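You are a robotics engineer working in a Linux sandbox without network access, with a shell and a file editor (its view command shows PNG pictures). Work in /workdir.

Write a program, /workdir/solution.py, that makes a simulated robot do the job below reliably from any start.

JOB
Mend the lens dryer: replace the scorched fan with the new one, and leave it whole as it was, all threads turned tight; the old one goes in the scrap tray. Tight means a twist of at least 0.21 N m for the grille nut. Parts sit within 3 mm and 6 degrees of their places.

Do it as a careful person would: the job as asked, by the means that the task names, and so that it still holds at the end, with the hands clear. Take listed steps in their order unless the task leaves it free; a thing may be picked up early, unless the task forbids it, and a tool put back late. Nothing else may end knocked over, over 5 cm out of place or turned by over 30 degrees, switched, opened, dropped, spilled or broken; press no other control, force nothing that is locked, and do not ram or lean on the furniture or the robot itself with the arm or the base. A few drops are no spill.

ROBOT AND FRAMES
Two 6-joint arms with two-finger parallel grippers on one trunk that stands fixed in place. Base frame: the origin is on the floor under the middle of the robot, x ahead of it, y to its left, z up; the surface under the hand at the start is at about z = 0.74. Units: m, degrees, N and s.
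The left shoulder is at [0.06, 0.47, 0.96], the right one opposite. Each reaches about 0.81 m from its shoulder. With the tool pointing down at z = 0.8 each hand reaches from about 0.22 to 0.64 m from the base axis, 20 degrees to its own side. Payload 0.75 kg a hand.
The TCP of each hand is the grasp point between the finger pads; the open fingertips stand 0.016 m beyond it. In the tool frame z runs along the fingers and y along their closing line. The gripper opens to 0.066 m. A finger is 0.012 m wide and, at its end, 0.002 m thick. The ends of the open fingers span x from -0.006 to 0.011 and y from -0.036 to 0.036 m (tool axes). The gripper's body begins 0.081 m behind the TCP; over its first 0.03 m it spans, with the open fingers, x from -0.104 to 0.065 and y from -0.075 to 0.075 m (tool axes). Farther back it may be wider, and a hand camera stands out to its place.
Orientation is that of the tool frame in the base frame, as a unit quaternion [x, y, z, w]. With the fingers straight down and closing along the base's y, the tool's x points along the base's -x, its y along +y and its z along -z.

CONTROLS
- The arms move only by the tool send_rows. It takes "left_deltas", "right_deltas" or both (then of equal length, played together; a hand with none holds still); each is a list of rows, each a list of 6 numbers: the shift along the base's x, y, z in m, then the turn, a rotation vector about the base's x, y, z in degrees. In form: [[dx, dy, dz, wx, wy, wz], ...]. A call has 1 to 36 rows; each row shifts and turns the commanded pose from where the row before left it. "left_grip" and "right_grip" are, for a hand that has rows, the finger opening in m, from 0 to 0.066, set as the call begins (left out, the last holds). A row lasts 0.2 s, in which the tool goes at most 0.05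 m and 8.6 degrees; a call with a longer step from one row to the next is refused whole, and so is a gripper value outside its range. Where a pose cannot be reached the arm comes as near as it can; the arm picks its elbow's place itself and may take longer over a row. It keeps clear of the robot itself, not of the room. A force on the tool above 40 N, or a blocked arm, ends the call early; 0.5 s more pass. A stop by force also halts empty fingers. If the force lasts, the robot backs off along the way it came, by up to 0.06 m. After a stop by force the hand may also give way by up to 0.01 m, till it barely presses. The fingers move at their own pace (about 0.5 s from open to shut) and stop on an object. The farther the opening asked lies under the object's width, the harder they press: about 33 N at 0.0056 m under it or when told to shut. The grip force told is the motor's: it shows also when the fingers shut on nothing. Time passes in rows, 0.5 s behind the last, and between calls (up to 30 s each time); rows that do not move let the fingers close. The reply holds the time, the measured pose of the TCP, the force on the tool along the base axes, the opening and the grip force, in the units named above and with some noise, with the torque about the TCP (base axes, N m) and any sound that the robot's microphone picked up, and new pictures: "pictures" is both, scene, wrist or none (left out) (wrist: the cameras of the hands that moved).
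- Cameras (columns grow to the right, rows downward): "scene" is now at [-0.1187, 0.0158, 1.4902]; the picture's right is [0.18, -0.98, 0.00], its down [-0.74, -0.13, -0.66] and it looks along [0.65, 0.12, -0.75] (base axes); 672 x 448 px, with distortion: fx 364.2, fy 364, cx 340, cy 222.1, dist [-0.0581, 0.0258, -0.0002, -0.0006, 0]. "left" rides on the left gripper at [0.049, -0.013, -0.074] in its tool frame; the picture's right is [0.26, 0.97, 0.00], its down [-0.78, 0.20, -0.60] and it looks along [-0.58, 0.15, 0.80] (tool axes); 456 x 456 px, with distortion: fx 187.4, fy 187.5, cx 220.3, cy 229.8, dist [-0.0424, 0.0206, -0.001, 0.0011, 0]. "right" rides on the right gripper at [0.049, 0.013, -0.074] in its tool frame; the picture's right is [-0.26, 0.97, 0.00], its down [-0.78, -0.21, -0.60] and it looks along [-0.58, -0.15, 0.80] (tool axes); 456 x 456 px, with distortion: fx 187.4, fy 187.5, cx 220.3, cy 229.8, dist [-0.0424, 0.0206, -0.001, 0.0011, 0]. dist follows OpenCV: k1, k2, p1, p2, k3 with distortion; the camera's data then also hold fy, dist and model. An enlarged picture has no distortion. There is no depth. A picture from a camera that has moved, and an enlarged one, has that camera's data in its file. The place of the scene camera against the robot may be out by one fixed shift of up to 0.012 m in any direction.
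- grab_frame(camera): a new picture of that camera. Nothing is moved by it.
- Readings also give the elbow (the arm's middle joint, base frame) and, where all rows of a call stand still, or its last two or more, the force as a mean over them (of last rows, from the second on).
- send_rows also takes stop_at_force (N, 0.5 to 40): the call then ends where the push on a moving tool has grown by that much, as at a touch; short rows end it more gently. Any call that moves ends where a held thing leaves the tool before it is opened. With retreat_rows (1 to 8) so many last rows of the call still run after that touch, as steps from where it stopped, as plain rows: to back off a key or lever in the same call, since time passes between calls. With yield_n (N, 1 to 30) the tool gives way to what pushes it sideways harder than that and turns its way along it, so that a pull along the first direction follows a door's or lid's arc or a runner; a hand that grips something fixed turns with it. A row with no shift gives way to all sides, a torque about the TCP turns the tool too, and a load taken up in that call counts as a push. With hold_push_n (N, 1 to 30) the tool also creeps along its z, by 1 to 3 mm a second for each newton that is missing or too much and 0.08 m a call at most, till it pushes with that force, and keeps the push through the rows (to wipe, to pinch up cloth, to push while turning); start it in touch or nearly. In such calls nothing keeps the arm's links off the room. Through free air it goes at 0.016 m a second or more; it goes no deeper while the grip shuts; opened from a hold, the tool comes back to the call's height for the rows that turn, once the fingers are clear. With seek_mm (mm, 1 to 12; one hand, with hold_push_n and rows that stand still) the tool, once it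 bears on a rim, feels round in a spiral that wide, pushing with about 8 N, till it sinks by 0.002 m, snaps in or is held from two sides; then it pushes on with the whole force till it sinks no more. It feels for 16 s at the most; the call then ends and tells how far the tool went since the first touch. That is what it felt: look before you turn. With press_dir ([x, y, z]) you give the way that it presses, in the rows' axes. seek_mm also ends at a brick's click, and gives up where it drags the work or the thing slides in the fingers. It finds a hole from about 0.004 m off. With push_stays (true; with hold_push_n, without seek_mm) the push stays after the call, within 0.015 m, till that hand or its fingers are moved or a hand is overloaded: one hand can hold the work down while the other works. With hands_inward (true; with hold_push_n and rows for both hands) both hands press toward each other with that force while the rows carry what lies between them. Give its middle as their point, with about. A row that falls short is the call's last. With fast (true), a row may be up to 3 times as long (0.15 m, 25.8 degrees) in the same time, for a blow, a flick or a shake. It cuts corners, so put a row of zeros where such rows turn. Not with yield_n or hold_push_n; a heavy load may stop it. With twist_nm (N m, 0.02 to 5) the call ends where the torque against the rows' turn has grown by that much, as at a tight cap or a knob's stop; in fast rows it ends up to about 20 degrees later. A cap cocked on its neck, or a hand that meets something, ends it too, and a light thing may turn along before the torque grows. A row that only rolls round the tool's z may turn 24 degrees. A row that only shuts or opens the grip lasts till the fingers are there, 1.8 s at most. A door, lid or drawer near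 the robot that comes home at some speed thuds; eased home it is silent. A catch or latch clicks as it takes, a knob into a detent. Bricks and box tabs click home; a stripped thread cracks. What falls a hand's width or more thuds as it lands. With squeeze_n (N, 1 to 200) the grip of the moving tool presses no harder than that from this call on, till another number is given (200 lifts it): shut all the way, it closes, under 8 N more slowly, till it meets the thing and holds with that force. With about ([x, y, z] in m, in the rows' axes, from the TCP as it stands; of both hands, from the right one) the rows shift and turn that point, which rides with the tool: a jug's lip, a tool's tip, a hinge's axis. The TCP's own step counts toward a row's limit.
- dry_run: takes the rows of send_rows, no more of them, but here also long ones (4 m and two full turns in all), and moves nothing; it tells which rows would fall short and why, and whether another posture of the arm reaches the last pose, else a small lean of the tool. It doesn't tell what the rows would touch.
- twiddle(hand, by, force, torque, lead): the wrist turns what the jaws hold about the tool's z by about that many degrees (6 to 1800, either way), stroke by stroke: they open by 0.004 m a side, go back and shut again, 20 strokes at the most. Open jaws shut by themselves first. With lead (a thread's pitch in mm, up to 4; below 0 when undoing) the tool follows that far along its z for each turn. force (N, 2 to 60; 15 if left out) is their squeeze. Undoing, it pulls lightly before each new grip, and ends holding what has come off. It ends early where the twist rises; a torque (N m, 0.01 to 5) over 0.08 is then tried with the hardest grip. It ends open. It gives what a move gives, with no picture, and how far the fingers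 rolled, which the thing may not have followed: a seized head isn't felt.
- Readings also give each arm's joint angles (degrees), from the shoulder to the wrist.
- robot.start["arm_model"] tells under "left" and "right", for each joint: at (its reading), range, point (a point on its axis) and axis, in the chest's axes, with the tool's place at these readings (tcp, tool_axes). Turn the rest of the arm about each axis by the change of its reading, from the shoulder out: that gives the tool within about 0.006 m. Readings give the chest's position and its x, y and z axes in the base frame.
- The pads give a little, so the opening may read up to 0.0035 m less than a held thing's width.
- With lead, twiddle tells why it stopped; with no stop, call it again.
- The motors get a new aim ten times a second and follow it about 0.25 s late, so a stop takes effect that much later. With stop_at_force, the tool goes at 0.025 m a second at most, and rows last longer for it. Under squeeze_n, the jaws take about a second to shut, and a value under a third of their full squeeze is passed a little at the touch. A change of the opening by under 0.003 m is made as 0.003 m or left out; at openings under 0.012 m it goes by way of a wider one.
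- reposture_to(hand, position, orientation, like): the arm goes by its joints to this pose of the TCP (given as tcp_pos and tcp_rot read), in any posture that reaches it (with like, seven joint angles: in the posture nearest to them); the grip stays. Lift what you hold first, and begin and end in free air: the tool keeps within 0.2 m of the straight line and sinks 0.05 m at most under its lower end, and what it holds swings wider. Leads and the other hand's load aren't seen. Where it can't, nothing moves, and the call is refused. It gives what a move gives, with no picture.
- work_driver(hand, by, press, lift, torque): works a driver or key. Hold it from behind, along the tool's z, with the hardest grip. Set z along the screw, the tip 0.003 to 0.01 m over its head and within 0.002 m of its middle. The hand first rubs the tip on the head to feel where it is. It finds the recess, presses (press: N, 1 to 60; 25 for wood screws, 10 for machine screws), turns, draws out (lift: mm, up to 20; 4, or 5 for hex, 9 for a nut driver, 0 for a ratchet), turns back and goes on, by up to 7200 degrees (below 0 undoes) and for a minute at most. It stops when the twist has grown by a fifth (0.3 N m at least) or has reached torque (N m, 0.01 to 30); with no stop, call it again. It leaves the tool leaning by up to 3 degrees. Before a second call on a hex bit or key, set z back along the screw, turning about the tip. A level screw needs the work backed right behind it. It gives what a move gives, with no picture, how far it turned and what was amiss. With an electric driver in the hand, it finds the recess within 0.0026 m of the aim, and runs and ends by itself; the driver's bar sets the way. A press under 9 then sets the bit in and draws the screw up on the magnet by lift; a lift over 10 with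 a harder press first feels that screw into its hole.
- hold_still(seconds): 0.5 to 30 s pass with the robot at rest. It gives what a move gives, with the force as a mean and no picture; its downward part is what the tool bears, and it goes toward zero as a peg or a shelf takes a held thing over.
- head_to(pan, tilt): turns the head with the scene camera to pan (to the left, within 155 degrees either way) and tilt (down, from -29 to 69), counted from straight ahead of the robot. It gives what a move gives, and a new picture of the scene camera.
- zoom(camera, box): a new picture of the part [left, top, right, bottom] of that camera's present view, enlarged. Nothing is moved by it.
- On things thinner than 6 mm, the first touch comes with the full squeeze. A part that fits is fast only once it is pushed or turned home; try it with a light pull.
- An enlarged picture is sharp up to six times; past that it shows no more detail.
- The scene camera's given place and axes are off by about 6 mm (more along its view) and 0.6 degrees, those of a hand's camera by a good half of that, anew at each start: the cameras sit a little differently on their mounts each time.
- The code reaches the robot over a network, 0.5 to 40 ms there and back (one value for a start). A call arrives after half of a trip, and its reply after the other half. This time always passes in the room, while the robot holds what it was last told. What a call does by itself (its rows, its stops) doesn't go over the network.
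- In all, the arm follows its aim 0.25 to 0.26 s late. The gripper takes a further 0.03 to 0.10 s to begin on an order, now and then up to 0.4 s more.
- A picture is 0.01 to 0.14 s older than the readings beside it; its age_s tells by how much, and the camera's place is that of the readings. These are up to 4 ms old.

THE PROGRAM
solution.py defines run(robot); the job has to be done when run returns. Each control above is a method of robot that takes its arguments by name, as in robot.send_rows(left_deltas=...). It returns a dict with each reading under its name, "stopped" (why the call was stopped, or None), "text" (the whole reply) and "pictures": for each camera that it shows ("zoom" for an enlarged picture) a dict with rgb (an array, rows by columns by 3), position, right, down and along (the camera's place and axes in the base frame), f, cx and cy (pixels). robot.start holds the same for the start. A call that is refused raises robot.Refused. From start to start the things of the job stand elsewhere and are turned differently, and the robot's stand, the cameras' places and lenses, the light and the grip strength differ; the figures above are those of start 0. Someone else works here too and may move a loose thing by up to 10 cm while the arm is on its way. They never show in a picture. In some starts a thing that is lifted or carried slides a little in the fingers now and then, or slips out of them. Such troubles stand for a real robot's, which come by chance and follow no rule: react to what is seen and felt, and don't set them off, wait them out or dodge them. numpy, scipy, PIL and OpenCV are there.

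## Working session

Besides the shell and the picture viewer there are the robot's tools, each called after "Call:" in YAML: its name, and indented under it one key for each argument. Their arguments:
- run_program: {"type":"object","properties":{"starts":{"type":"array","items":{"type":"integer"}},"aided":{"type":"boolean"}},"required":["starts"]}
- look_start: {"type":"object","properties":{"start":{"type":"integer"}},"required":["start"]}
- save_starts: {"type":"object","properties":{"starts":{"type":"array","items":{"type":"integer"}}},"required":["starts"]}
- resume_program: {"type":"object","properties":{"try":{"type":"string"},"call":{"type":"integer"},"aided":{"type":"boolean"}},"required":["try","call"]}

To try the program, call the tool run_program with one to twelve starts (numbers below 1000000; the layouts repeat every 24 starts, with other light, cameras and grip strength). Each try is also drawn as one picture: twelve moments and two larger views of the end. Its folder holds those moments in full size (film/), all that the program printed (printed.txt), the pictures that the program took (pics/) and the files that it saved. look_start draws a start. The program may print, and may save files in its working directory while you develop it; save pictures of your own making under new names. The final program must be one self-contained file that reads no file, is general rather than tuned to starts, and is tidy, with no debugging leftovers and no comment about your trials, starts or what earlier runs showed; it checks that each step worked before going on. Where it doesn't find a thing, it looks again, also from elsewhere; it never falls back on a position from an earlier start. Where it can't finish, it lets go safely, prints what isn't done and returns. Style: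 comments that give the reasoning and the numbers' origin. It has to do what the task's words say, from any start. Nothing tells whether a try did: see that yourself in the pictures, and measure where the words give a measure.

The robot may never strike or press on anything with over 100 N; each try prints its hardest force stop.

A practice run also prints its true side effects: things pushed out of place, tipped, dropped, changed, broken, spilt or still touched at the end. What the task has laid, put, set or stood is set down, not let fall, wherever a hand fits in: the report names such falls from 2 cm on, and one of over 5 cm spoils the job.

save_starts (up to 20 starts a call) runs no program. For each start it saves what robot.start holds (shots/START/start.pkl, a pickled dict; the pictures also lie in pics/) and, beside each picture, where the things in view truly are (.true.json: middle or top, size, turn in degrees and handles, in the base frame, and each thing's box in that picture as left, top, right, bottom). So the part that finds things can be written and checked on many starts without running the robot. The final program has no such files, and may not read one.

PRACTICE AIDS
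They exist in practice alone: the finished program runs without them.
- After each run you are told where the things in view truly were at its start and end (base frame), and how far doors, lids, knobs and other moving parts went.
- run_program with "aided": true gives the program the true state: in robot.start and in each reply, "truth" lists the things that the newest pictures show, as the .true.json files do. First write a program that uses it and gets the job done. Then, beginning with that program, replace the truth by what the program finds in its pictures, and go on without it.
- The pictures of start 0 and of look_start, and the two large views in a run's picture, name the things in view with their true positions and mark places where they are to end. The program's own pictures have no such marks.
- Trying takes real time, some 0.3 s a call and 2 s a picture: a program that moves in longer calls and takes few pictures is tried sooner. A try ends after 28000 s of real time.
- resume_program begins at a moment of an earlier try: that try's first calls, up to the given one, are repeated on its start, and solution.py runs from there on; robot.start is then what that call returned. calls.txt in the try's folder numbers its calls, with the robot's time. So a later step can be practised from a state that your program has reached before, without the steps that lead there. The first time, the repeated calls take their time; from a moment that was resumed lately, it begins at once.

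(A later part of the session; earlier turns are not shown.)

```bash
cd /workdir/dev && wc -l vis.py table.py arm.py job.py && cat job.py
```

```text
  515 vis.py
   67 table.py
  338 arm.py
  921 job.py
 1841 total


# ---------------------------------------------------------------------------------------------------------------------
# The things of the job

# Heights over the table, measured like the models. At its shoulder a stud's thread ends and its plain shank begins.
STUD_TIP, STUD_SHOULDER, SHAFT_TIP = 111 * MM, 98 * MM, 60 * MM
PITCH, THREAD = 1 * MM, 6 * MM  # the studs' M6 pitch, and how far a nut runs from its first turn to its seat
# Heights of the TCP: one from which the camera looks with a held part 2 cm over the studs, and one for longer ways.
LOOK_LEVEL, TRAVEL_LEVEL = TABLE + 155 * MM, TABLE + 200 * MM
PAD = np.array([1, 0, 12]) * MM  # where the fingers grip, in the tool frame: on the pads, 4 mm short of their tips
PAD_GIVE = 3.5 * MM              # by this much the opening may read off a held thing's width, as given
STROKE = 324 * DEG               # a nut is turned in strokes that leave a margin in the wrist's range of 350 degrees
# The job asks for 0.21 N m, and the reading may be out by 0.06. From about 0.45 N m on, the dryer would turn along.
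TIGHT, TIGHTEN_TO = 0.27, 0.33
MOST_LEAN = 37 * DEG  # with the fingers at the table, the gripper's body clears it up to this lean
TRUNK = 0.15          # the hands stay ahead of this x, clear of the robot
ASIDES = np.array([[0, 0, 0], [1, 0, 0], [-1, 0, 0], [0, 1, 0], [0, -1, 0]])
MOST_TRIES, MOST_TROUBLES = 9, 11  # of one step, and in all; past these, trying again does more harm than good


def hand_points(opening):
    """Points on the outside of the hand in the tool frame, from its given sizes and the fingers' outline."""
    finger = [[x, y, z] for z, y, xs in ((16, 3, (-6, 11)), (-20, 18, (-15, 0, 16)),
                                         (-48, 35, (-26, 0, 20, 34)), (-48, 60, (20, 34))) for x in xs]
    finger = np.array(finger) * MM + [0, opening / 2, 0]
    body = [[x, y, -81] for x in np.linspace(-104, 65, 12) for y in np.linspace(-75, 75, 11) if x > -45 or abs(y) < 35]
    fittings = [[x, y, z] for x, z in ((35, -62), (50, -62), (68, -62), (80, -95), (-130, -120))
                for y in range(-30, 31, 15)]
    wrist = [[x, y, z] for z in range(-110, -240, -25) for x in range(-45, 46, 30) for y in range(-45, 46, 30)]
    return np.vstack([finger, finger * [1, -1, 1], np.array(body + fittings + wrist) * MM])


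class Thing:
    """Something of the job. Its pose is None while that is unknown, and last is where it was known last."""
    is_round, fitted, askew = False, False, False

    def __init__(self, name, solids):
        self.name, self.solids, self.pose, self.last = name, solids, None, np.eye(4)
        self.middle = UP * max(solid.z1 for solid in solids) / 2
        self.outline = np.vstack([shape.outline()[0][::6] for shape in solids[0].shapes]) @ np.eye(2, 3)

    def upright(self, pose):
        """The pose, set level on the table about the thing's middle."""
        return frame([*apply(pose, self.middle)[:2], TABLE], yaw=heading_of(pose[:3, 0]))

    def lying(self, R):
        """The thing's pose when it is turned so and rests on a level surface, over that surface's origin."""
        return frame(UP * ((self.outline @ R[2]).max() + abs(self.middle @ R[2])) - R @ self.middle, R)

    def put(self, pose):
        """Take a new pose. Every thing looks the same after a half turn; its ends keep their names."""
        self.pose = self.last = pose @ frame(yaw=np.pi * (pose[:3, 0] @ self.last[:3, 0] < 0))


class Part(Thing):
    """A thing with a seat on the base. While it is fitted, it lies on its studs or shaft, lift above that seat.

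    Each kind has: holes, for the studs or the shaft, whose tip is at that height; a width where it is gripped, and
    an opening that leaves a centimetre on each side; first_lift, at which it rests when it is just put on; play,
    the lift that a picture may wrongly show; leans of the hand to hold it by; and tilts at which it may lie when lost.
    """
    holes, first_lift, play, leans, lost = np.zeros((1, 3)), 0.0, 3.5 * MM, [0], False

    def __init__(self, name, solids, x, z, fitted=True):
        super().__init__(name, solids)
        self.seat, self.fitted, self.lift = frame([x * MM, 0, z * MM]), fitted, 0.0
        self.least_width = self.width - PAD_GIVE - 0.5 * MM

    def on_base(self):
        return raised(self.seat, self.lift)

    def lose(self, pose):
        """The part has to be looked for, beginning at this pose."""
        self.lost, self.fitted, self.askew, self.pose, self.last = True, False, True, None, pose

    def turn_up(self, pose):
        """The lost part was found at this pose. If that is nearly flat on the table, or on edge, it is just so."""
        slant = np.pi - lean_of(pose)
        rest = np.round(slant / (90 * DEG)) * 90 * DEG
        R = turn(unit(np.cross(UP, pose[:3, 2])) * (rest - slant)) @ pose[:3, :3]
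        place = frame(self.upright(pose)[:3, 3]) @ self.lying(R)
        rests = np.abs(apply(place - pose, self.outline)).max() < 10 * MM
        self.lost, self.askew = False, rest > 0 or not rests
        self.put(place if rests else pose)

    def grasps(self, leans):
        """Poses of the tool in the part's frame, leant by so many degrees about the fingers' closing line."""
        return [place @ frame(R=tool_down(0) @ turn([0, -lean * DEG, 0])) @ frame(-PAD)
                for lean in leans for place in self.pad_places(lean * DEG)]


class Nut(Part):
    is_round, tip, width, opening, first_lift, tilts = True, STUD_TIP, 27 * MM, 50 * MM, THREAD, [[0, 90]]
    snug, twist = False, 0.0  # whether it is run down on the grille, and the twist that it has borne there

    def pad_places(self, lean):
        """On the rim, toward the side from which the hand comes."""
        return [frame(UP * (8.5 + 3.5 * np.cos(lean)) * MM)]


class Fan(Part):
    is_round, tip, width, opening, tilts = True, SHAFT_TIP, 16 * MM, 36 * MM, [[0, 30]]
    leans = range(0, 31, 5)  # the shaft may lie beyond the reach of an upright hand

    def pad_places(self, lean):
        """On the hub, with even a leaning fingertip above the blades."""
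        back = 7 * MM * max(np.sin(lean), 0)
        return [frame([back, 0, 21 * MM + back])]


class Plate(Part):
    tip, width, opening, play, tilts = STUD_TIP, 23 * MM, 45 * MM, 5 * MM, [[0, 25], [25, 0]]
    holes = np.array([[-60, 0, 0], [60, 0, 0]]) * MM

    def pad_places(self, _):
        """The disc is too wide for the gripper, so on either ear, with the fingertips above the plate below."""
        ear = frame([-55.5 * MM, 0, max(10 * MM, 2 * self.middle[2] - 12 * MM)])
        return [ear, frame(yaw=np.pi) @ ear]


# ---------------------------------------------------------------------------------------------------------------------
# The job

class Job:
    def __init__(self, robot):
        self.robot = robot
        self.arms = [Arm(robot, side) for side in ("left", "right")]
        self.base, self.tray = Thing("dryer", BASE), Thing("scrap tray", TRAY)
        # Seats in mm: the fan stops just above the housing, and each of the others lies on the one before.
        self.old, self.new = Fan("scorched fan", OLD_FAN, 0, 41.5), Fan("new fan", NEW_FAN, 0, 41.5, fitted=False)
        self.plates = [Plate("fan shroud", SHROUD, 0, 40), Plate("heater plate", HEATER, 0, 68),
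                       Plate("top grille", GRILLE, 0, 83)]
        self.nuts = [Nut("first grille nut", NUT, -60, 98), Nut("second grille nut", NUT, 60, 98)]
        self.parts = [self.old, self.new] + self.plates + self.nuts
        self.arm, self.held, self.hold = self.arms[0], None, None  # the arm at work, its part, and that in its frame
        self.room, self.leeway = None, None                        # see map_table
        self.home = np.zeros(3)                                    # where the dryer is to end
        self.scrapped, self.checked, self.tries = False, False, []

    # Where things are

    def place_of(self, thing):
        if thing is self.held:
            return self.arm.pose @ self.hold
        return self.base.pose @ thing.on_base() if thing.fitted else thing.pose

    def goal_of(self, part):
        return raised(self.tray.pose, 4 * MM) if part is self.old else self.base.pose @ part.seat

    def over_tips(self, part):
        """How far the foot of each of the part's holes lies above the tips of the studs or the shaft."""
        return apply(inv(self.base.pose) @ self.place_of(part), part.holes)[:, 2] - part.tip

    def is_in_tray(self, part):
        return part.pose is not None and TRAY_FLOOR.distance(apply(inv(self.tray.pose) @ part.pose, part.holes))[0] < 0

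    def bodies(self, without=(), seen_from=np.eye(4)):
        """Solids and pose of each thing whose place is known."""
        things = [thing for thing in [self.base, self.tray] + self.parts if thing not in without]
        return [(thing.solids, inv(seen_from) @ self.place_of(thing)) for thing in things
                if thing is self.held or (self.base if thing.fitted else thing).pose is not None]

    def loose(self):
        """The things that stand on the table and are still needed, but for the dryer."""
        parts = [part for part in self.parts if not (part.fitted or part.askew or part is self.held)]
        return [part for part in parts if part is not self.old] if self.scrapped else [self.tray] + parts

    def is_free(self, thing, pose):
        """Whether the thing can be there: not in the leaflet with its pictures of the parts, nor in another thing."""
        middle = apply(pose, thing.middle)
        for solids, T in self.bodies([thing, self.held]):
            local = apply(inv(T), [middle])
            twin = solids is thing.solids and solids[0].shapes[0].distance(local) < 8 * MM
            if twin or any(solid.distance(local) < 0 for solid in solids):
                return False
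        return self.leeway is None or lookup(self.leeway, middle) > 10 * MM

    # Finding things

    def match(self, thing, picture, camera, guess, doubt, lean, but=None):
        """Fit a thing, with the parts on it, that stands within doubt of the guess; the camera may be off by lean."""
        group = [part for part in self.parts if thing is self.base and part.fitted and part not in (self.held, but)]
        parts = [(thing.solids, np.eye(4))] + [(part.solids, part.on_base()) for part in group]
        guess = inv(camera) @ (guess if thing.askew else thing.upright(guess))
        spread = [doubt, doubt, 0.13 * lean, lean, lean, doubt / 0.1]  # lengths and angles tied by a hand's breadth
        radius = 1.3 * doubt * picture.f[0] / np.linalg.norm(guess[:3, 3])
        found = fit(picture, parts, guess, spread, self.bodies([thing] + group, camera), radius, thing.middle)
        if doubt <= 8 * MM or found.share < 0.3:
            return found
        # A fit from afar may have stuck on the way, so fresh ones start out from it.
        guesses = [camera @ found.T @ frame(yaw=yaw * DEG) for yaw in ([0] if thing.is_round else [0, -7, 7])]
        return max((self.match(thing, picture, camera, guess, 8 * MM, lean, but) for guess in guesses), key=Fit.score)

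    def least_share(self, thing):
        """The share of a thing's edges that has to show. A lost part may hide half of the dryer."""
        return 0.25 if thing is self.base and any(part.lost for part in self.parts) else SEEN

    def patches(self, thing, picture, camera, height=0.0):
        """The free places at a height over the table where the thing's colour shows; best first."""
        return [point for point in blobs(picture, camera, thing.solids[0], height) if self.is_free(thing, frame(point))]

    def find(self, thing, picture, camera):
        """Look for a thing on the table in a whole picture: where it was last, then wherever its colour shows."""
        yaws = [0] if thing.is_round else np.arange(0, 180, 22.5) * DEG
        patches = [[frame(point, yaw=yaw) for yaw in yaws] for point in self.patches(thing, picture, camera)[:5]]
        least, best = self.least_share(thing) + 0.15, None  # among many guesses, chance fits better than in one
        for guesses in [[thing.last]] + patches:
            for guess in guesses:
                found = self.match(thing, picture, camera, guess, 30 * MM, 2.5 * DEG)
                if (found.share > least and found.count > 50 and self.is_free(thing, camera @ found.T)
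                        and (best is None or found.score() > best.score())):
                    best = found
            if best is not None and best.share > PLAIN + 0.1:
                break
        note('find', thing.name, best and (int(best.count), round(float(best.share), 2), (camera @ best.T - thing.last)[:2, 3] / MM))
        if best is not None:
            thing.put(thing.upright(camera @ best.T))
        return best is not None

    def glance(self, pan=0, tilt=52):
        """A picture of the head's camera, by default of the whole table, and that camera's pose."""
        data = self.robot.head_to(pan=pan, tilt=tilt)["pictures"]["scene"]
        picture = Picture(data, white_point(data["rgb"]))
        return picture, picture.told

    def look_down(self, point, roll=0.0):
        """Bring the nearer hand's camera high over a point, or as near to that as the arm goes."""
        arm = min(self.arms, key=lambda arm: np.linalg.norm(point - arm.shoulder))
        self.take_turn(arm)
        R = tool_down(arm.facing(point) + roll)
        offset = (point + 15 * MM * R[:, 0] - arm.shoulder)[:2]
        offset = unit(offset) * np.clip(np.linalg.norm(offset), 0.2, 0.62)
        arm.travel(frame([*(arm.shoulder[:2] + offset), TRAVEL_LEVEL], R), TRAVEL_LEVEL, grip=WIDE_OPEN)
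        return arm

    def views(self):
        """Pictures of the table from ever more places: from the head first, then from the hands above it."""
        for pan, tilt in (0, 52), (30, 60), (-30, 60):
            for arm in self.arms:
                self.park(arm)
            yield self.glance(pan, tilt)
        for y in [] if self.held else [0.3, 0.1, -0.1, -0.3]:
            yield self.look_down(np.array([0.45, y, TABLE])).shot()

    def survey(self):
        """Find all that should stand on the table. A part that does not show is left to a closer search."""
        missing, before = [self.base] + self.loose(), self.base.last
        for thing in missing:
            thing.pose = None
        for picture, camera in self.views():
            missing = [thing for thing in missing if not self.find(thing, picture, camera)]
            if self.room is None:
                self.room, self.leeway = map_table(picture, camera, self.bodies())
            if not missing:
                break
        # The dryer's home is where it is first seen, or where someone else has put it since.
        jump = (self.base.last - before)[:3, 3]
        if np.linalg.norm(jump) > 25 * MM:
            self.home = self.home + jump
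        for thing in missing:
< truncated lines 268-601 >
....9 * MM)
            note_rel(self, 'aligned')
            # The joints slip by jerks, so the way down is steered in short steps.
            for _ in range(6):
                height = self.over_tips(part).mean()
                if height < -1 * MM:
                    break
                arm.steer(goal(height), point, 1.5 * MM)
                note_rel(self, 'sink')
            arm.slide(-6 * MM)
            self.see_held(*arm.shot())
            note_rel(self, 'entered')
            if self.over_tips(part).max() < -3.5 * MM:
                return
            arm.unload()
        raise Trouble(f"the {part.name} does not go on")

    def slide_down(self, part, level):
        """Lower the held part along its studs or shaft till its foot is at a level over the table, or it catches."""
        for _ in range(12):
            way = part.tip + self.over_tips(part).mean() - level
            if way < 2 * MM or self.arm.force[2] > CAUGHT:
                break
            self.arm.slide(-min(way, 12 * MM))
            note_rel(self, 'down')

    def thread(self, part):
        """Lower the held part over its studs or shaft till its seat, or a nut's thread, bears it."""
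        arm = self.arm
        tool = self.tool_for(arm, part, inv(self.hold), self.goal_of(part))
        seat = frame(part.seat[:3, 3], yaw=heading_of((inv(self.base.pose) @ tool @ self.hold)[:3, 0]))
        self.hover(arm, tool, self.base)
        self.enter(part, seat)
        part.fitted = True
        # A plate's holes may catch on the studs' shoulders. It is wiggled there, and wherever else it stops.
        snag, rest = STUD_SHOULDER if part in self.plates else None, seat[2, 3] + part.first_lift
        for _ in range(5):
            if snag:
                self.slide_down(part, snag - 5 * MM)
                arm.wiggle(PAD)
                note_rel(self, 'wiggled')
            self.slide_down(part, rest + 2.5 * MM)
            self.see_held(*arm.shot())
            snag = part.tip + self.over_tips(part).max()
            if snag < rest + 8 * MM:
                self.touch_down(20 * MM)
                return
            note_rel(self, 'SNAG')
            arm.unload()
            self.level(part)
        self.draw_off(part)
        part.fitted = False
        raise Trouble(f"the {part.name} catches on its way down")

    # Nuts

    def stroke_start(self, arm, nut, roll):
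        """The tool's pose round a fitted nut, with the wrist rolled so far from its middle."""
        place = self.place_of(nut)[:3, 3]
        return frame(place, yaw=arm.facing(place) + roll) @ nut.grasps([0])[0]

    def reach_round(self, nut, roll):
        choice = self.choose(nut, self.place_of(nut))
        if choice is None:
            raise Trouble(f"no hand gets at the {nut.name}")
        arm = choice[0]
        self.hover(arm, self.stroke_start(arm, nut, roll), self.base, grip=nut.opening)
        self.come_down(self.base, lambda: self.stroke_start(arm, nut, roll))
        return arm

    def grip_for_stroke(self, nut, roll, origin):
        """Look and grip. A nut off the roll's axis cranks the dryer along, so each grip leans back to its origin."""
        self.see(self.base)
        back = (origin - self.place_of(nut))[:3, 3] * [0.25, 0.25, 0]
        back = unit(back) * min(np.linalg.norm(back), 1.8 * MM)
        self.grip(nut, frame(back) @ self.stroke_start(self.arm, nut, roll))

    def unscrew(self, nut):
        """Turn the nut up its thread and half a stroke more, and lift it off."""
        arm, rise = self.reach_round(nut, -STROKE / 2), PITCH * STROKE / (2 * np.pi)
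        nut.snug, nut.twist, nut.lift = False, 0.0, min(nut.lift, THREAD - rise)
        origin = self.place_of(nut)
        while nut.lift <= THREAD:
            self.grip_for_stroke(nut, -STROKE / 2, origin)
            arm.roll(STROKE, rise)
            show(arm, 'turned')
            nut.lift += rise
            self.let_go(nut)
            arm.roll(-STROKE, step=20 * DEG)
        self.grip_for_stroke(nut, -STROKE / 2, origin)
        arm.roll(STROKE / 2)
        self.take(nut)

    def screw_down(self, nut):
        """Turn the nut till the twist rises to half of tight, and see that it is the grille that stops it."""
        arm, rise = self.reach_round(nut, STROKE / 2), PITCH * STROKE / (2 * np.pi)
        origin = self.place_of(nut)
        for _ in range(round(1.5 * THREAD / rise)):
            self.grip_for_stroke(nut, STROKE / 2, origin)
            stopped = arm.roll(-STROKE, -rise, twist_nm=0.12)
            show(arm, 'turned')
            self.let_go(nut)
            if stopped:
                arm.move(raised(arm.pose, LOOK_LEVEL - arm.pose[2, 3]))
                arm.anchor()
                nut.lift = 0.0
                nut.snug = self.is_seated(nut)
                break
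            nut.lift = max(nut.lift - rise, rise)
            arm.roll(STROKE, step=20 * DEG)
        if not nut.snug:
            nut.lift = THREAD / 2
            raise Trouble(f"the {nut.name} does not run down to the grille")

    def tighten(self, nut):
        """Turn on in small steps, measuring the twist over what the wrist's own friction reads with open fingers."""
        arm, idle, twists = self.reach_round(nut, 80 * DEG), [], []
        for _ in range(4):
            arm.roll(-5 * DEG)
            idle.append(arm.twist)
        self.see(self.base)
        self.grip(nut, self.stroke_start(arm, nut, 60 * DEG))
        for _ in range(50):
            arm.roll(-2.5 * DEG)  # on a seated nut that adds about 0.04 N m
            twists.append(arm.twist - np.mean(idle))
            nut.twist = max(nut.twist, sum(twists[-2:]) / 2)
            slipping = sum(twist > 0.2 for twist in twists[-9:]) == 9  # high for long, yet no higher
            if nut.twist > TIGHTEN_TO or slipping:
                break
        note('   twists', np.round(idle, 2).tolist(), np.round(twists, 2).tolist())
        self.let_go(nut)
        if nut.twist < TIGHT:
            nut.snug = False
            raise Trouble(f"the {nut.name} takes a twist of only {nut.twist:.2f} N m")

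    # A stud may stand beyond both arms' upright reach. Then the dryer is drawn nearer, and put back at the end.

    def shortfall(self, nut, shift=0.0):
        """By how much the better arm fails to reach over the nut's stud, were the dryer shifted lengthwise."""
        tool = self.base.pose @ frame([shift + nut.seat[0, 3], 0, nut.tip + 5 * MM]) @ nut.grasps([0])[0]
        return min(arm.stretch(tool) for arm in self.arms)

    def draw_dryer(self, shift):
        """Slide the dryer lengthwise by its nearer nut; that way it neither tips nor twists the nut."""
        nut = min((nut for nut in self.nuts if nut.fitted), key=self.shortfall)
        arm = self.reach_round(nut, 0)
        self.grip(nut, self.stroke_start(arm, nut, 0))
        way = frame(self.base.pose[:3, 0] * (shift + np.sign(shift) * 4 * MM))  # the arm gives that much under the drag
        arm.move(way @ arm.pose, 0.02)
        show(arm, 'drawn')
        self.let_go(nut)
        self.base.put(way @ self.base.pose)
        self.hover(arm, arm.pose, self.base)

    def bring_in_reach(self, nut):
        """Draw the dryer as little as will do, with a margin for its creeping while the nut is turned."""
        margin = 12 * MM
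        shifts = [shift for shift in np.arange(-90, 91, 5) * MM
                  if abs(shift) > margin and self.shortfall(nut, shift) < -margin]
        if not (shifts and any(other.fitted for other in self.nuts)):
            raise Trouble(f"the {nut.name}'s stud is out of reach")
        self.draw_dryer(min(shifts, key=abs))

    def way_home(self):
        return apply(inv(self.base.pose), self.home)[0]

    def put_back(self, _):
        self.draw_dryer(self.way_home())

    # The steps of the job

    def pick_up(self, part):
        """Take a part however it lies, from as near to its top side as a hand gets; laying it down then rights it."""
        for lean in 0, 15, 35, 70, 80, 90, 100, 110, 143, 160, 180:
            if choice := self.choose(part, self.place_of(part), leans={lean, -lean}):
                self.pick(part, *choice)
                return
        raise Trouble(f"no hand gets at the {part.name}")

    def put_down(self, part):
        """Lay the held part on the table: upright if the hand can lean so far, and where it can be fetched from."""
        arm, grasp, view = self.arm, inv(self.hold), self.glance()
        for thing in self.loose():
            self.find(thing, *view)
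        users, tilt = [(arm, grasp)], lean_of(grasp) - MOST_LEAN
        R = turn(UP * heading_of(self.place_of(part)[:3, 0]))
        if tilt > 0:
            R = turn(UP * arm.facing(self.base.pose[:3, 3])) @ turn([tilt, 0, 0])
        elif self.approach(arm, part, grasp, self.goal_of(part))[1] is None:
            users += filter(None, [self.choose(part, self.goal_of(part))])
        place, room = self.free_spot(part, R, users), self.room
        # The spot counts as blocked till the part lies there, so that after a trouble another one is tried.
        self.room = np.minimum(room, np.linalg.norm(CELLS - place[:3, 3], axis=-1) - 20 * MM)
        self.lay(part, place)
        self.room = room

    def bring(self, part):
        """Take a part to its goal. If no one hand reaches both places, it is first handed on by way of the table."""
        choice = self.choose(part, self.place_of(part), self.goal_of(part))
        if choice is None:
            self.pick_up(part)
        elif part is self.old:
            self.pick(part, *choice)
            self.lay(part, self.goal_of(part), self.tray)
            self.scrapped = self.is_in_tray(part)
        else:
            self.pick(part, *choice)
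            self.thread(part)
            self.let_go(part)
            self.arm.slide(20 * MM, 0.05)
            self.hover(self.arm, self.arm.pose)
            if not self.is_seated(part):
                part.lose(self.place_of(part))
                raise Trouble(f"the {part.name} has not gone down to its place")

    def check(self, _):
        """A last look at the whole dryer, and at the scorched fan, which someone may have moved in the meantime."""
        self.scrapped = False
        self.survey()
        self.scrapped = self.checked = self.is_in_tray(self.old)

    def next_step(self):
        """What is to be done next, and to which thing; None when the job is done."""
        if self.held:
            return self.put_down, self.held
        for part in sorted(self.parts, key=lambda part: part.lost):
            if part.askew:
                return self.locate if part.lost else self.pick_up, part
        # The nearer nut comes off last and goes on first, since it is the handle to draw the dryer by.
        near, far = sorted(self.nuts, key=self.shortfall)
        if self.old.fitted:
            for nut in far, near:
                if nut.fitted:
                    return self.unscrew if self.shortfall(nut) < 0 else self.bring_in_reach, nut
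            for plate in reversed(self.plates):
                if plate.fitted:
                    return self.pick_up, plate
        if not self.scrapped:
            return self.bring, self.old
        for part in [self.new] + self.plates:
            if not part.fitted:
                return self.bring, part
        for nut in sorted([near, far], key=lambda nut: not nut.fitted):
            if not nut.snug:
                if self.shortfall(nut) > 0:
                    return self.bring_in_reach, nut
                return self.screw_down if nut.fitted else self.bring, nut
        if far.twist < TIGHT:
            return self.tighten if self.shortfall(far) < 0 else self.bring_in_reach, far
        # The dryer may end 5 cm from its place. It goes back from a third of that on, if the hand can follow.
        if abs(self.way_home()) > 18 * MM and self.shortfall(near, self.way_home()) < -5 * MM:
            return self.put_back, self.base
        if near.twist < TIGHT:
            return self.tighten, near
        return None if self.checked else (self.check, self.base)

    def work(self):
        self.survey()
        for arm in self.arms:
            self.register(arm)
        while (step := self.next_step()) and self.tries.count(step) < MOST_TRIES:
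            note_step(self, step)
            self.tries.append(step)
            action, thing = step
            action(thing)

    # Troubles

    def back_off(self):
        """Get the working hand free after a trouble: it keeps a loose part, and leaves one that is on the dryer."""
        arm, part = self.arm, self.held
        arm.least_width = 0.0
        arm.nudge()
        gone = part and arm.width < part.least_width
        if gone or part and part.fitted:
            if not gone:
                self.touch_down(part.tip)
            part.lose(self.place_of(part))
            self.held = None
        if self.held:
            arm.least_width = part.least_width
        else:
            arm.nudge(grip=np.clip(arm.width + 20 * MM, Fan.opening, Nut.opening))
        arm.move(raised(arm.pose, max(TRAVEL_LEVEL - arm.pose[2, 3], 0)))
        arm.anchor()

    def set_down_here(self):
        """The last resort for a part that is still in the hand: sink till something bears it, and only then open."""
        self.touch_down(self.place_of(self.held)[2, 3] - TABLE + 20 * MM)
        self.let_go(self.held)

    def undone(self):
        """What is still missing of the job."""
        missing = [] if self.scrapped else [f"the {self.old.name} is not in the {self.tray.name}"]
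        missing += [f"the {part.name} is not fitted" for part in self.parts if part is not self.old and not part.fitted]
        return missing + [f"the {nut.name} was not turned tight" for nut in self.nuts if nut.twist < TIGHT]

    def attempt(self, *steps):
        """Take the steps in turn; it tells whether they all came off."""
        try:
            for step in steps:
                step()
        except (Trouble, self.robot.Refused, np.linalg.LinAlgError) as trouble:
            note(tag(), 'TROUBLE')
            print(f"Trouble: {trouble}.")
            return False
        return True

    def run(self):
        ended = self.attempt(self.work) or any(self.attempt(self.back_off, self.work) for _ in range(MOST_TROUBLES))
        if not ended:
            self.attempt(self.back_off)
        if self.held:
            self.attempt(self.survey, lambda: self.put_down(self.held))
        if self.held:
            self.attempt(self.set_down_here)
        for arm in sorted(self.arms, key=lambda arm: arm is not self.arm):
            self.attempt(lambda: self.park(arm))
        for item in self.undone():
            print(f"Not done: {item}.")
        if not self.undone():
            print("The dryer is mended; its nuts bore {:.2f} and {:.2f} N m.".format(*(nut.twist for nut in self.nuts)))
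        note(tag(), 'END t%.0f' % LOG[-1][2]['time'], self.checked)


def run(robot):
    Job(robot).run()
```

```bash
cd /workdir/dev && sed -n 266,603p job.py
```

```text
    def locate(self, part):
        """Search for a lost part: on its seat, where it was last, on the dryer, then wherever its colour shows."""
        seat = self.base.pose @ part.on_base()
        choice = self.choose(part, seat)
        if choice and np.linalg.norm((part.last - seat)[:2, 3]) < 40 * MM:
            arm, grasp = choice
            self.hover(arm, self.tool_for(arm, part, grasp, seat), grip=part.opening)
            if self.is_seated(part):
                part.lost, part.fitted, part.askew = False, True, False
                return
        patches = (point for view in self.views() for point in self.patches(part, *view)[:3])
        searched = []
        for point in itertools.chain([part.last[:3, 3], self.base.pose[:3, 3]], patches):
            on_table = lookup(self.room, point) > -0.1
            if on_table and all(np.linalg.norm((point - other)[:2]) > 40 * MM for other in searched):
                searched.append(point)
                if self.inspect(part, point):
                    return
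        raise Trouble(f"the {part.name} is nowhere to be seen")

    def inspect(self, part, point):
        """Look for a lost part near a point, from two sides, since one outline leaves a slant's sense open."""
        picture, camera = self.look_down(point, -60 * DEG).shot()
        fits = self.candidates(part, point, picture, camera)
        if not fits:
            return False
        point = apply(camera @ fits[0].T, part.middle)
        pose = self.confirm(part, fits, camera, *self.look_down(point, 60 * DEG).shot(point))
        if pose is not None:
            part.turn_up(pose)
            note('  ', tag(), 'located', part.name, apply(pose, part.middle) / MM, 'axis', pose[:3, 2] * 100, part.askew)
        return pose is not None

    def candidates(self, part, point, picture, camera):
        """Fits of a part that lies anyhow near a point, on the table, the housing or the stack; best first."""
        yaws = np.arange(0, 360, 22.5) * DEG
        turns = [turn(UP * yaw) for yaw in yaws[:1 if part.is_round else 8]]
        turns += [turn(UP * yaw) @ turn(np.r_[tilt, 0] * DEG) for tilt in part.tilts for yaw in yaws]
        fits = []
        for height, lean in (0, 1.5 * DEG), (35 * MM, 12 * DEG), (90 * MM, 12 * DEG):
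            places = [place for place in self.patches(part, picture, camera, height)
                      if np.linalg.norm((place - point)[:2]) < 0.12]
            fits += [self.match(part, picture, camera, frame(place) @ part.lying(R), 25 * MM, lean)
                     for place in places[:2] + [np.r_[point[:2], TABLE + height]] for R in turns]
        fits = [found for found in fits if found.share > SEEN and self.is_free(part, camera @ found.T)]
        return sorted(fits, key=Fit.score, reverse=True)

    def confirm(self, part, fits, first_camera, picture, camera):
        """The pose, out of the fits from one side, that an enlarged picture from another side bears out; or None."""
        slack = np.diag(np.repeat([5 * MM, 3 * DEG], 3) ** 2)  # the arm's error changes with its posture
        others, change = self.bodies([part], camera), inv(camera) @ first_camera
        seconds = [fit(picture, [(part.solids, np.eye(4))], change @ first.T, first.cov + slack, others, 25,
                       part.middle) for first in fits]
        _, second = max(zip(fits, seconds), key=lambda pair: sum(found.score() * found.share for found in pair))
        note('   confirm', len(fits), '%.2f/%d %.2f/%d' % (_.share, _.count, second.share, second.count))
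        if second.share < SEEN or second.count < 40:
            return None
        if part in self.nuts and is_flipped(picture, second.T):
            return camera @ second.T @ frame(UP * (NUT[0].z0 + NUT[0].z1), turn([np.pi, 0, 0]))
        return camera @ second.T

    def see(self, thing, doubt=8 * MM, but=None):
        """Measure a thing under the hand, and the part in the hand, in one picture."""
        picture, camera = self.arm.shot()
        if self.held:
            self.see_held(picture, camera)
        # An arm's lean is known best at the dryer, where it is calibrated, and to the given 4 degrees before that.
        lean = 4 if not self.arm.calibrated else 2 if thing.askew else 0.4 if thing is self.base else 1
        fits = []
        for aside in ASIDES * 0.7 * doubt:
            fits.append(self.match(thing, picture, camera, frame(aside) @ thing.pose, doubt, lean * DEG, but))
            if fits[-1].share > PLAIN:
                break
        found = max(fits, key=Fit.score)
        note_see(self, thing, found, camera)
        if found.share < self.least_share(thing):
            if thing in self.parts:
                thing.lose(thing.pose)
            raise Trouble(f"the {thing.name} is not where it was")
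        thing.put(camera @ found.T)
        return picture, camera

    def see_held(self, picture, camera):
        """Measure how the part lies in the fingers: about as before, or else after a slide."""
        arm, part, fits = self.arm, self.held, []
        for slip, swing, radius in (2 * MM, 2 * DEG, 12), (6 * MM, 10 * DEG, 30):
            fits.append(fit(picture, [(part.solids, np.eye(4))], inv(arm.mount) @ self.hold, [slip] * 3 + [swing] * 3,
                            self.bodies([part], camera), radius, apply(inv(self.hold), PAD)))
            if fits[-1].share > PLAIN:
                break
        found = fits[-1] if fits[-1].share > fits[0].share + 0.15 else fits[0]
        note_held(self, found)
        if found.share < SEEN - 0.05:  # the fingers' shade takes some of its edges
            raise Trouble(f"the {part.name} does not lie in the fingers as it should")
        self.hold = arm.mount @ found.T

    def is_seated(self, part):
        """Whether the part lies on its studs or shaft, no higher than at the lift that it should have."""
        picture, camera = self.see(self.base, but=part)
        seat, cant = self.base.pose @ part.on_base(), 3 * DEG if part in self.plates else 0.2 * DEG
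        found = fit(picture, [(part.solids, np.eye(4))], inv(camera) @ seat,
                    [0.5 * MM, 0.5 * MM, 5 * MM, 0.2 * DEG, cant, 0.2 * DEG], self.bodies([part], camera))
        offset = inv(seat) @ camera @ found.T
        note('      lift %.2f cant %.1f (%.2f)' % (offset[2, 3] / MM, offset[0, 2] / DEG, found.share), offset[:2, 3] / MM, part.name)
        return (found.share > SEEN - 0.05 and np.linalg.norm(offset[:2, 3]) < 3 * MM
                and apply(offset, part.holes)[:, 2].max() < part.play)

    # Choosing arms, grasps and places

    def clearance(self, points, without):
        """The least distance of the points from all but some things. The leaflet leans back by about 20 degrees."""
        gap = (lookup(self.leeway, points) + 0.35 * (points[:, 2] - TABLE)).min()
        for solids, T in self.bodies(without):
            local = apply(inv(T), points)
            for solid in solids:
                low = local[local[:, 2] < solid.z1 + gap]
                if len(low):
                    gap = min(gap, solid.distance(low).min())
        return gap

    def approach(self, arm, part, grasp, place):
        """The cost and the tool's pose of the best way to hold the part so at that place.

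        Each term of the cost is about 1 where it begins to matter: reach, lean, the wrist's roll and room for the hand.
        """
        on_base = place[2, 3] > TABLE + 20 * MM
        rise = max(on_base * (TABLE + part.tip - place[2, 3] + 5 * MM), 10 * MM)
        best = np.inf, None
        for yaw in np.arange(0, 360, 15) * DEG if part.is_round else [0]:
            tool = place @ frame(yaw=yaw) @ grasp
            roll, lean = arm.polar(tool)[3], lean_of(tool)
            # On the studs the hand has to keep its lean up to their tips. On the table it may be eased a little.
            stretch = arm.stretch(raised(tool, rise)) + (0 if on_base else 10 * MM)
            cost = np.exp(stretch / (15 * MM)) + lean / (15 * DEG) + (roll / (150 * DEG)) ** 2
            if (stretch < (0 if on_base else 25 * MM) and arm.bend(tool) > 19 * DEG and lean < MOST_LEAN + 3 * DEG
                    and abs(roll) + lean < 170 * DEG and cost < best[0]):
                points = apply(tool, hand_points(part.opening))
                gap = self.clearance(points, [part])
                cost += 3 * np.exp(-gap / (10 * MM))
                if gap > 0 and points[:, 2].min() > TABLE - 2 * MM and points[:, 0].min() > TRUNK and cost < best[0]:
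                    best = cost, tool
        return best

    def tool_for(self, arm, part, grasp, place):
        tool = self.approach(arm, part, grasp, place)[1]
        if tool is None:
            raise Trouble(f"the {arm.side} hand cannot hold the {part.name} at {place[:2, 3].round(2)}")
        return tool

    def choose(self, part, *places, leans=None):
        """The arm and grasp that suit all the places best, or None."""
        options = [(sum(self.approach(arm, part, grasp, place)[0] for place in places), arm, grasp)
                   for arm in self.arms for grasp in part.grasps(leans or part.leans)]
        cost, arm, grasp = min(options, key=lambda option: option[0])
        return (arm, grasp) if np.isfinite(cost) else None

    def free_spot(self, part, R, users):
        """A pose, turned so, on the bare table near the dryer, where each (arm, grasp) of the users gets at it."""
        cells = CELLS[::5, ::5].reshape(-1, 3)
        rims = cells[:, None] + np.vstack([part.outline, part.outline / 2]) @ R.T
        room = lookup(self.room, rims).min(1) + 10 * MM
        for solids, T in self.bodies([part]):
            local = apply(inv(T), rims.reshape(-1, 3))
            for shape in solids[0].shapes:
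                room = np.minimum(room, shape.distance(local).reshape(len(cells), -1).min(1))
        # An open finger needs 2 cm beside the part; up to 4.5 cm are worth a longer way.
        way = np.linalg.norm(cells[:, :2] - self.base.pose[:2, 3], axis=1)
        remote = (way + 5 * np.maximum(45 * MM - room, 0)) / (40 * MM)
        best = np.inf, None
        for k in np.argsort(remote):
            if room[k] > 20 * MM and remote[k] < best[0]:
                place = frame(cells[k]) @ part.lying(R)
                cost = remote[k] + sum(self.approach(arm, part, grasp, place)[0] for arm, grasp in users)
                if cost < best[0]:
                    best = cost, place
        if best[1] is None:
            raise Trouble(f"there is no room to lay the {part.name} down")
        return best[1]

    # Handling

    def park(self, arm):
        """Put the hand up ahead of its shoulder, out of the other's way and of the head's view."""
        if not arm.parked:
            arm.travel(frame([0.3, arm.shoulder[1], 1.0], tool_down(0)), TRAVEL_LEVEL)
            arm.parked = True

    def take_turn(self, arm):
        """Only one arm at a time is over the table."""
        if arm is not self.arm:
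            self.park(self.arm)
        self.arm, arm.parked = arm, False

    def hover(self, arm, tool, thing=None, **options):
        """Bring the hand over a tool pose, above all that stands there, and look at the thing."""
        self.take_turn(arm)
        near = np.linalg.norm((tool - arm.pose)[:2, 3]) < 0.13  # no farther than from stud to stud
        arm.travel(raised(tool, LOOK_LEVEL - tool[2, 3]), LOOK_LEVEL if near else TRAVEL_LEVEL, **options)
        if thing:
            self.see(thing, 25 * MM)

    def register(self, arm):
        """The dryer stands level, so a first look at it shows an arm's error against the places that the head saw."""
        if not arm.calibrated:
            place = self.base.upright(self.base.pose)
            R = tool_down(arm.facing(place[:3, 3]))
            self.hover(arm, frame(place[:3, 3] + 30 * MM * R[:, 0], R), self.base)
            arm.calibrate(place @ inv(self.base.pose) @ arm.pose)
            note('   offsets', arm.offsets / DEG, arm.shift / MM)
            self.base.put(place)

    def come_down(self, thing, goal):
        """Lower the open fingers to goal(), which follows the thing: that is measured once more just above it."""
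        arm = self.arm
        for height in 22 * MM, 0:
            if np.linalg.norm((goal() - arm.pose)[:2, 3]) > 8 * MM:
                arm.move(raised(goal(), arm.pose[2, 3] - goal()[2, 3]))
            arm.move(raised(goal(), height), 0.1 if height else 0.03)
            if height:
                self.see(thing)

    def grip(self, part, tool):
        arm = self.arm
        if not (arm.settle(tool, PAD, 1.2 * MM) or arm.settle(raised(tool, 3.5 * MM), PAD, 1.2 * MM)):
            raise Trouble(f"the fingers met something on their way to the {part.name}")
        arm.relax()
        arm.nudge(grip=0)
        if abs(arm.width - part.width) > PAD_GIVE:
            part.lose(self.place_of(part))
            raise Trouble(f"the fingers did not close on the {part.name}")
        arm.least_width = part.least_width

    def take(self, part):
        """Make the gripped part the held one, and lift it clear if it lies on the dryer."""
        self.hold, self.held = inv(self.arm.pose) @ self.place_of(part), part
        show(self.arm, 'gripped')
        part.fitted, part.lift = self.place_of(part)[2, 3] > TABLE + 25 * MM, part.first_lift
        if part.fitted:
            self.draw_off(part)
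        part.fitted, part.askew, part.pose = False, False, None

    def let_go(self, part):
        self.arm.nudge(grip=part.opening)
        self.held = None

    def pick(self, part, arm, grasp):
        thing = self.base if part.fitted else part
        tool = self.tool_for(arm, part, grasp, self.place_of(part))
        grasp = inv(self.place_of(part)) @ tool
        self.hover(arm, tool, None if part.askew else thing, grip=part.opening)
        self.come_down(thing, lambda: self.place_of(part) @ grasp)
        self.grip(part, self.place_of(part) @ grasp)
        self.take(part)

    def level(self, part):
        """A plate that cants by 4 degrees jams on its studs: swing it level about the hole far from the hand."""
        place, tool = self.place_of(part), self.arm.pose
        pivot = max(apply(place, part.holes), key=lambda hole: np.linalg.norm(hole - tool[:3, 3]))
        self.arm.move(frame(pivot, turn(np.cross(place[:3, 2], UP))) @ frame(-pivot) @ tool, 0.02)

    def draw_off(self, part):
        """Lift the held part off its studs or shaft. A pull of 13 N would tip the dryer, so the steps are short."""
        arm = self.arm
        for _ in range(1 if part in self.nuts else 4):  # a nut that holds needs more turns, not more pulls
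            for _ in range(12):
                height = self.over_tips(part).max()
                if height > 3 * MM or arm.force[2] < -CAUGHT:
                    break
                arm.slide(min(5 * MM - height, 12 * MM))
                show(arm, 'draw')
            if arm.force[2] < -CAUGHT:
                arm.unload(-1)
            self.see(self.base)
            note_rel(self, 'drawn')
            if self.over_tips(part).max() > -1 * MM:
                return
            self.level(part)
        raise Trouble(f"the {part.name} does not come off")

    def touch_down(self, travel):
        """Sink till something bears the held part: the force rises, or the hand falls behind its aim."""
        arm = self.arm
        start, borne = arm.pose[2, 3], np.clip(arm.force[2], DRAG - 1, DRAG) + 4
        for sunk in np.arange(0, travel, 3 * MM):
            if arm.force[2] > borne or arm.pose[2, 3] > start - sunk + 5 * MM:
                return
            arm.slide(-3 * MM)
            show(arm, 'sink')
        raise Trouble(f"nothing bears the {self.held.name}")

    def lay(self, part, place, thing=None):
        """Set the held part down at a place on the table, or in a thing that stands there, and see how it lies."""
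        arm = self.arm
        tool = self.tool_for(arm, part, inv(self.hold), place)
        place = tool @ self.hold
        if thing:
            offset = inv(thing.pose) @ place
            self.hover(arm, tool, thing)
            place = thing.pose @ offset
        else:
            self.hover(arm, tool)
            self.see_held(*arm.shot())
        tool = place @ inv(self.hold)
        arm.move(raised(tool, 20 * MM))
        if arm.pose[2, 3] < tool[2, 3] + 35 * MM:
            arm.move(raised(tool, 9 * MM), 0.03)
            self.touch_down(35 * MM)
        note('      laid at %.1f' % ((arm.pose[2, 3] - tool[2, 3]) / MM))
        if arm.pose[2, 3] > tool[2, 3] + 10 * MM:
            raise Trouble(f"something is in the way where the {part.name} was to lie")
        part.pose = part.last = self.place_of(part)
        self.let_go(part)
        arm.move(raised(arm.pose, 45 * MM))
        if place[2, 2] > np.cos(5 * DEG):
            self.see(part)
        else:
            part.lose(part.pose)  # set down on an edge, it has tipped on to a face

    def enter(self, part, seat):
        """Get the tips of the studs or the shaft into the held part's holes: as measured twice, then a little aside."""
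        def goal(height):
            return self.base.pose @ frame(aside + UP * (part.tip - seat[2, 3] + height)) @ seat @ inv(self.hold)

        arm = self.arm
        for aside in [ASIDES[0], *ASIDES * 1.5 * MM]:
            for height, speed in (12 * MM, 0.06), (4 * MM, 0.02):
                arm.move(goal(height), speed)
                self.see(self.base)
            point = apply(self.hold, part.holes.mean(0))
            arm.settle(goal(3 * MM), point, 0.9 * MM)
            note_rel(self, 'aligned')
            # The joints slip by jerks, so the way down is steered in short steps.
            for _ in range(6):
                height = self.over_tips(part).mean()
                if height < -1 * MM:
                    break
                arm.steer(goal(height), point, 1.5 * MM)
                note_rel(self, 'sink')
```

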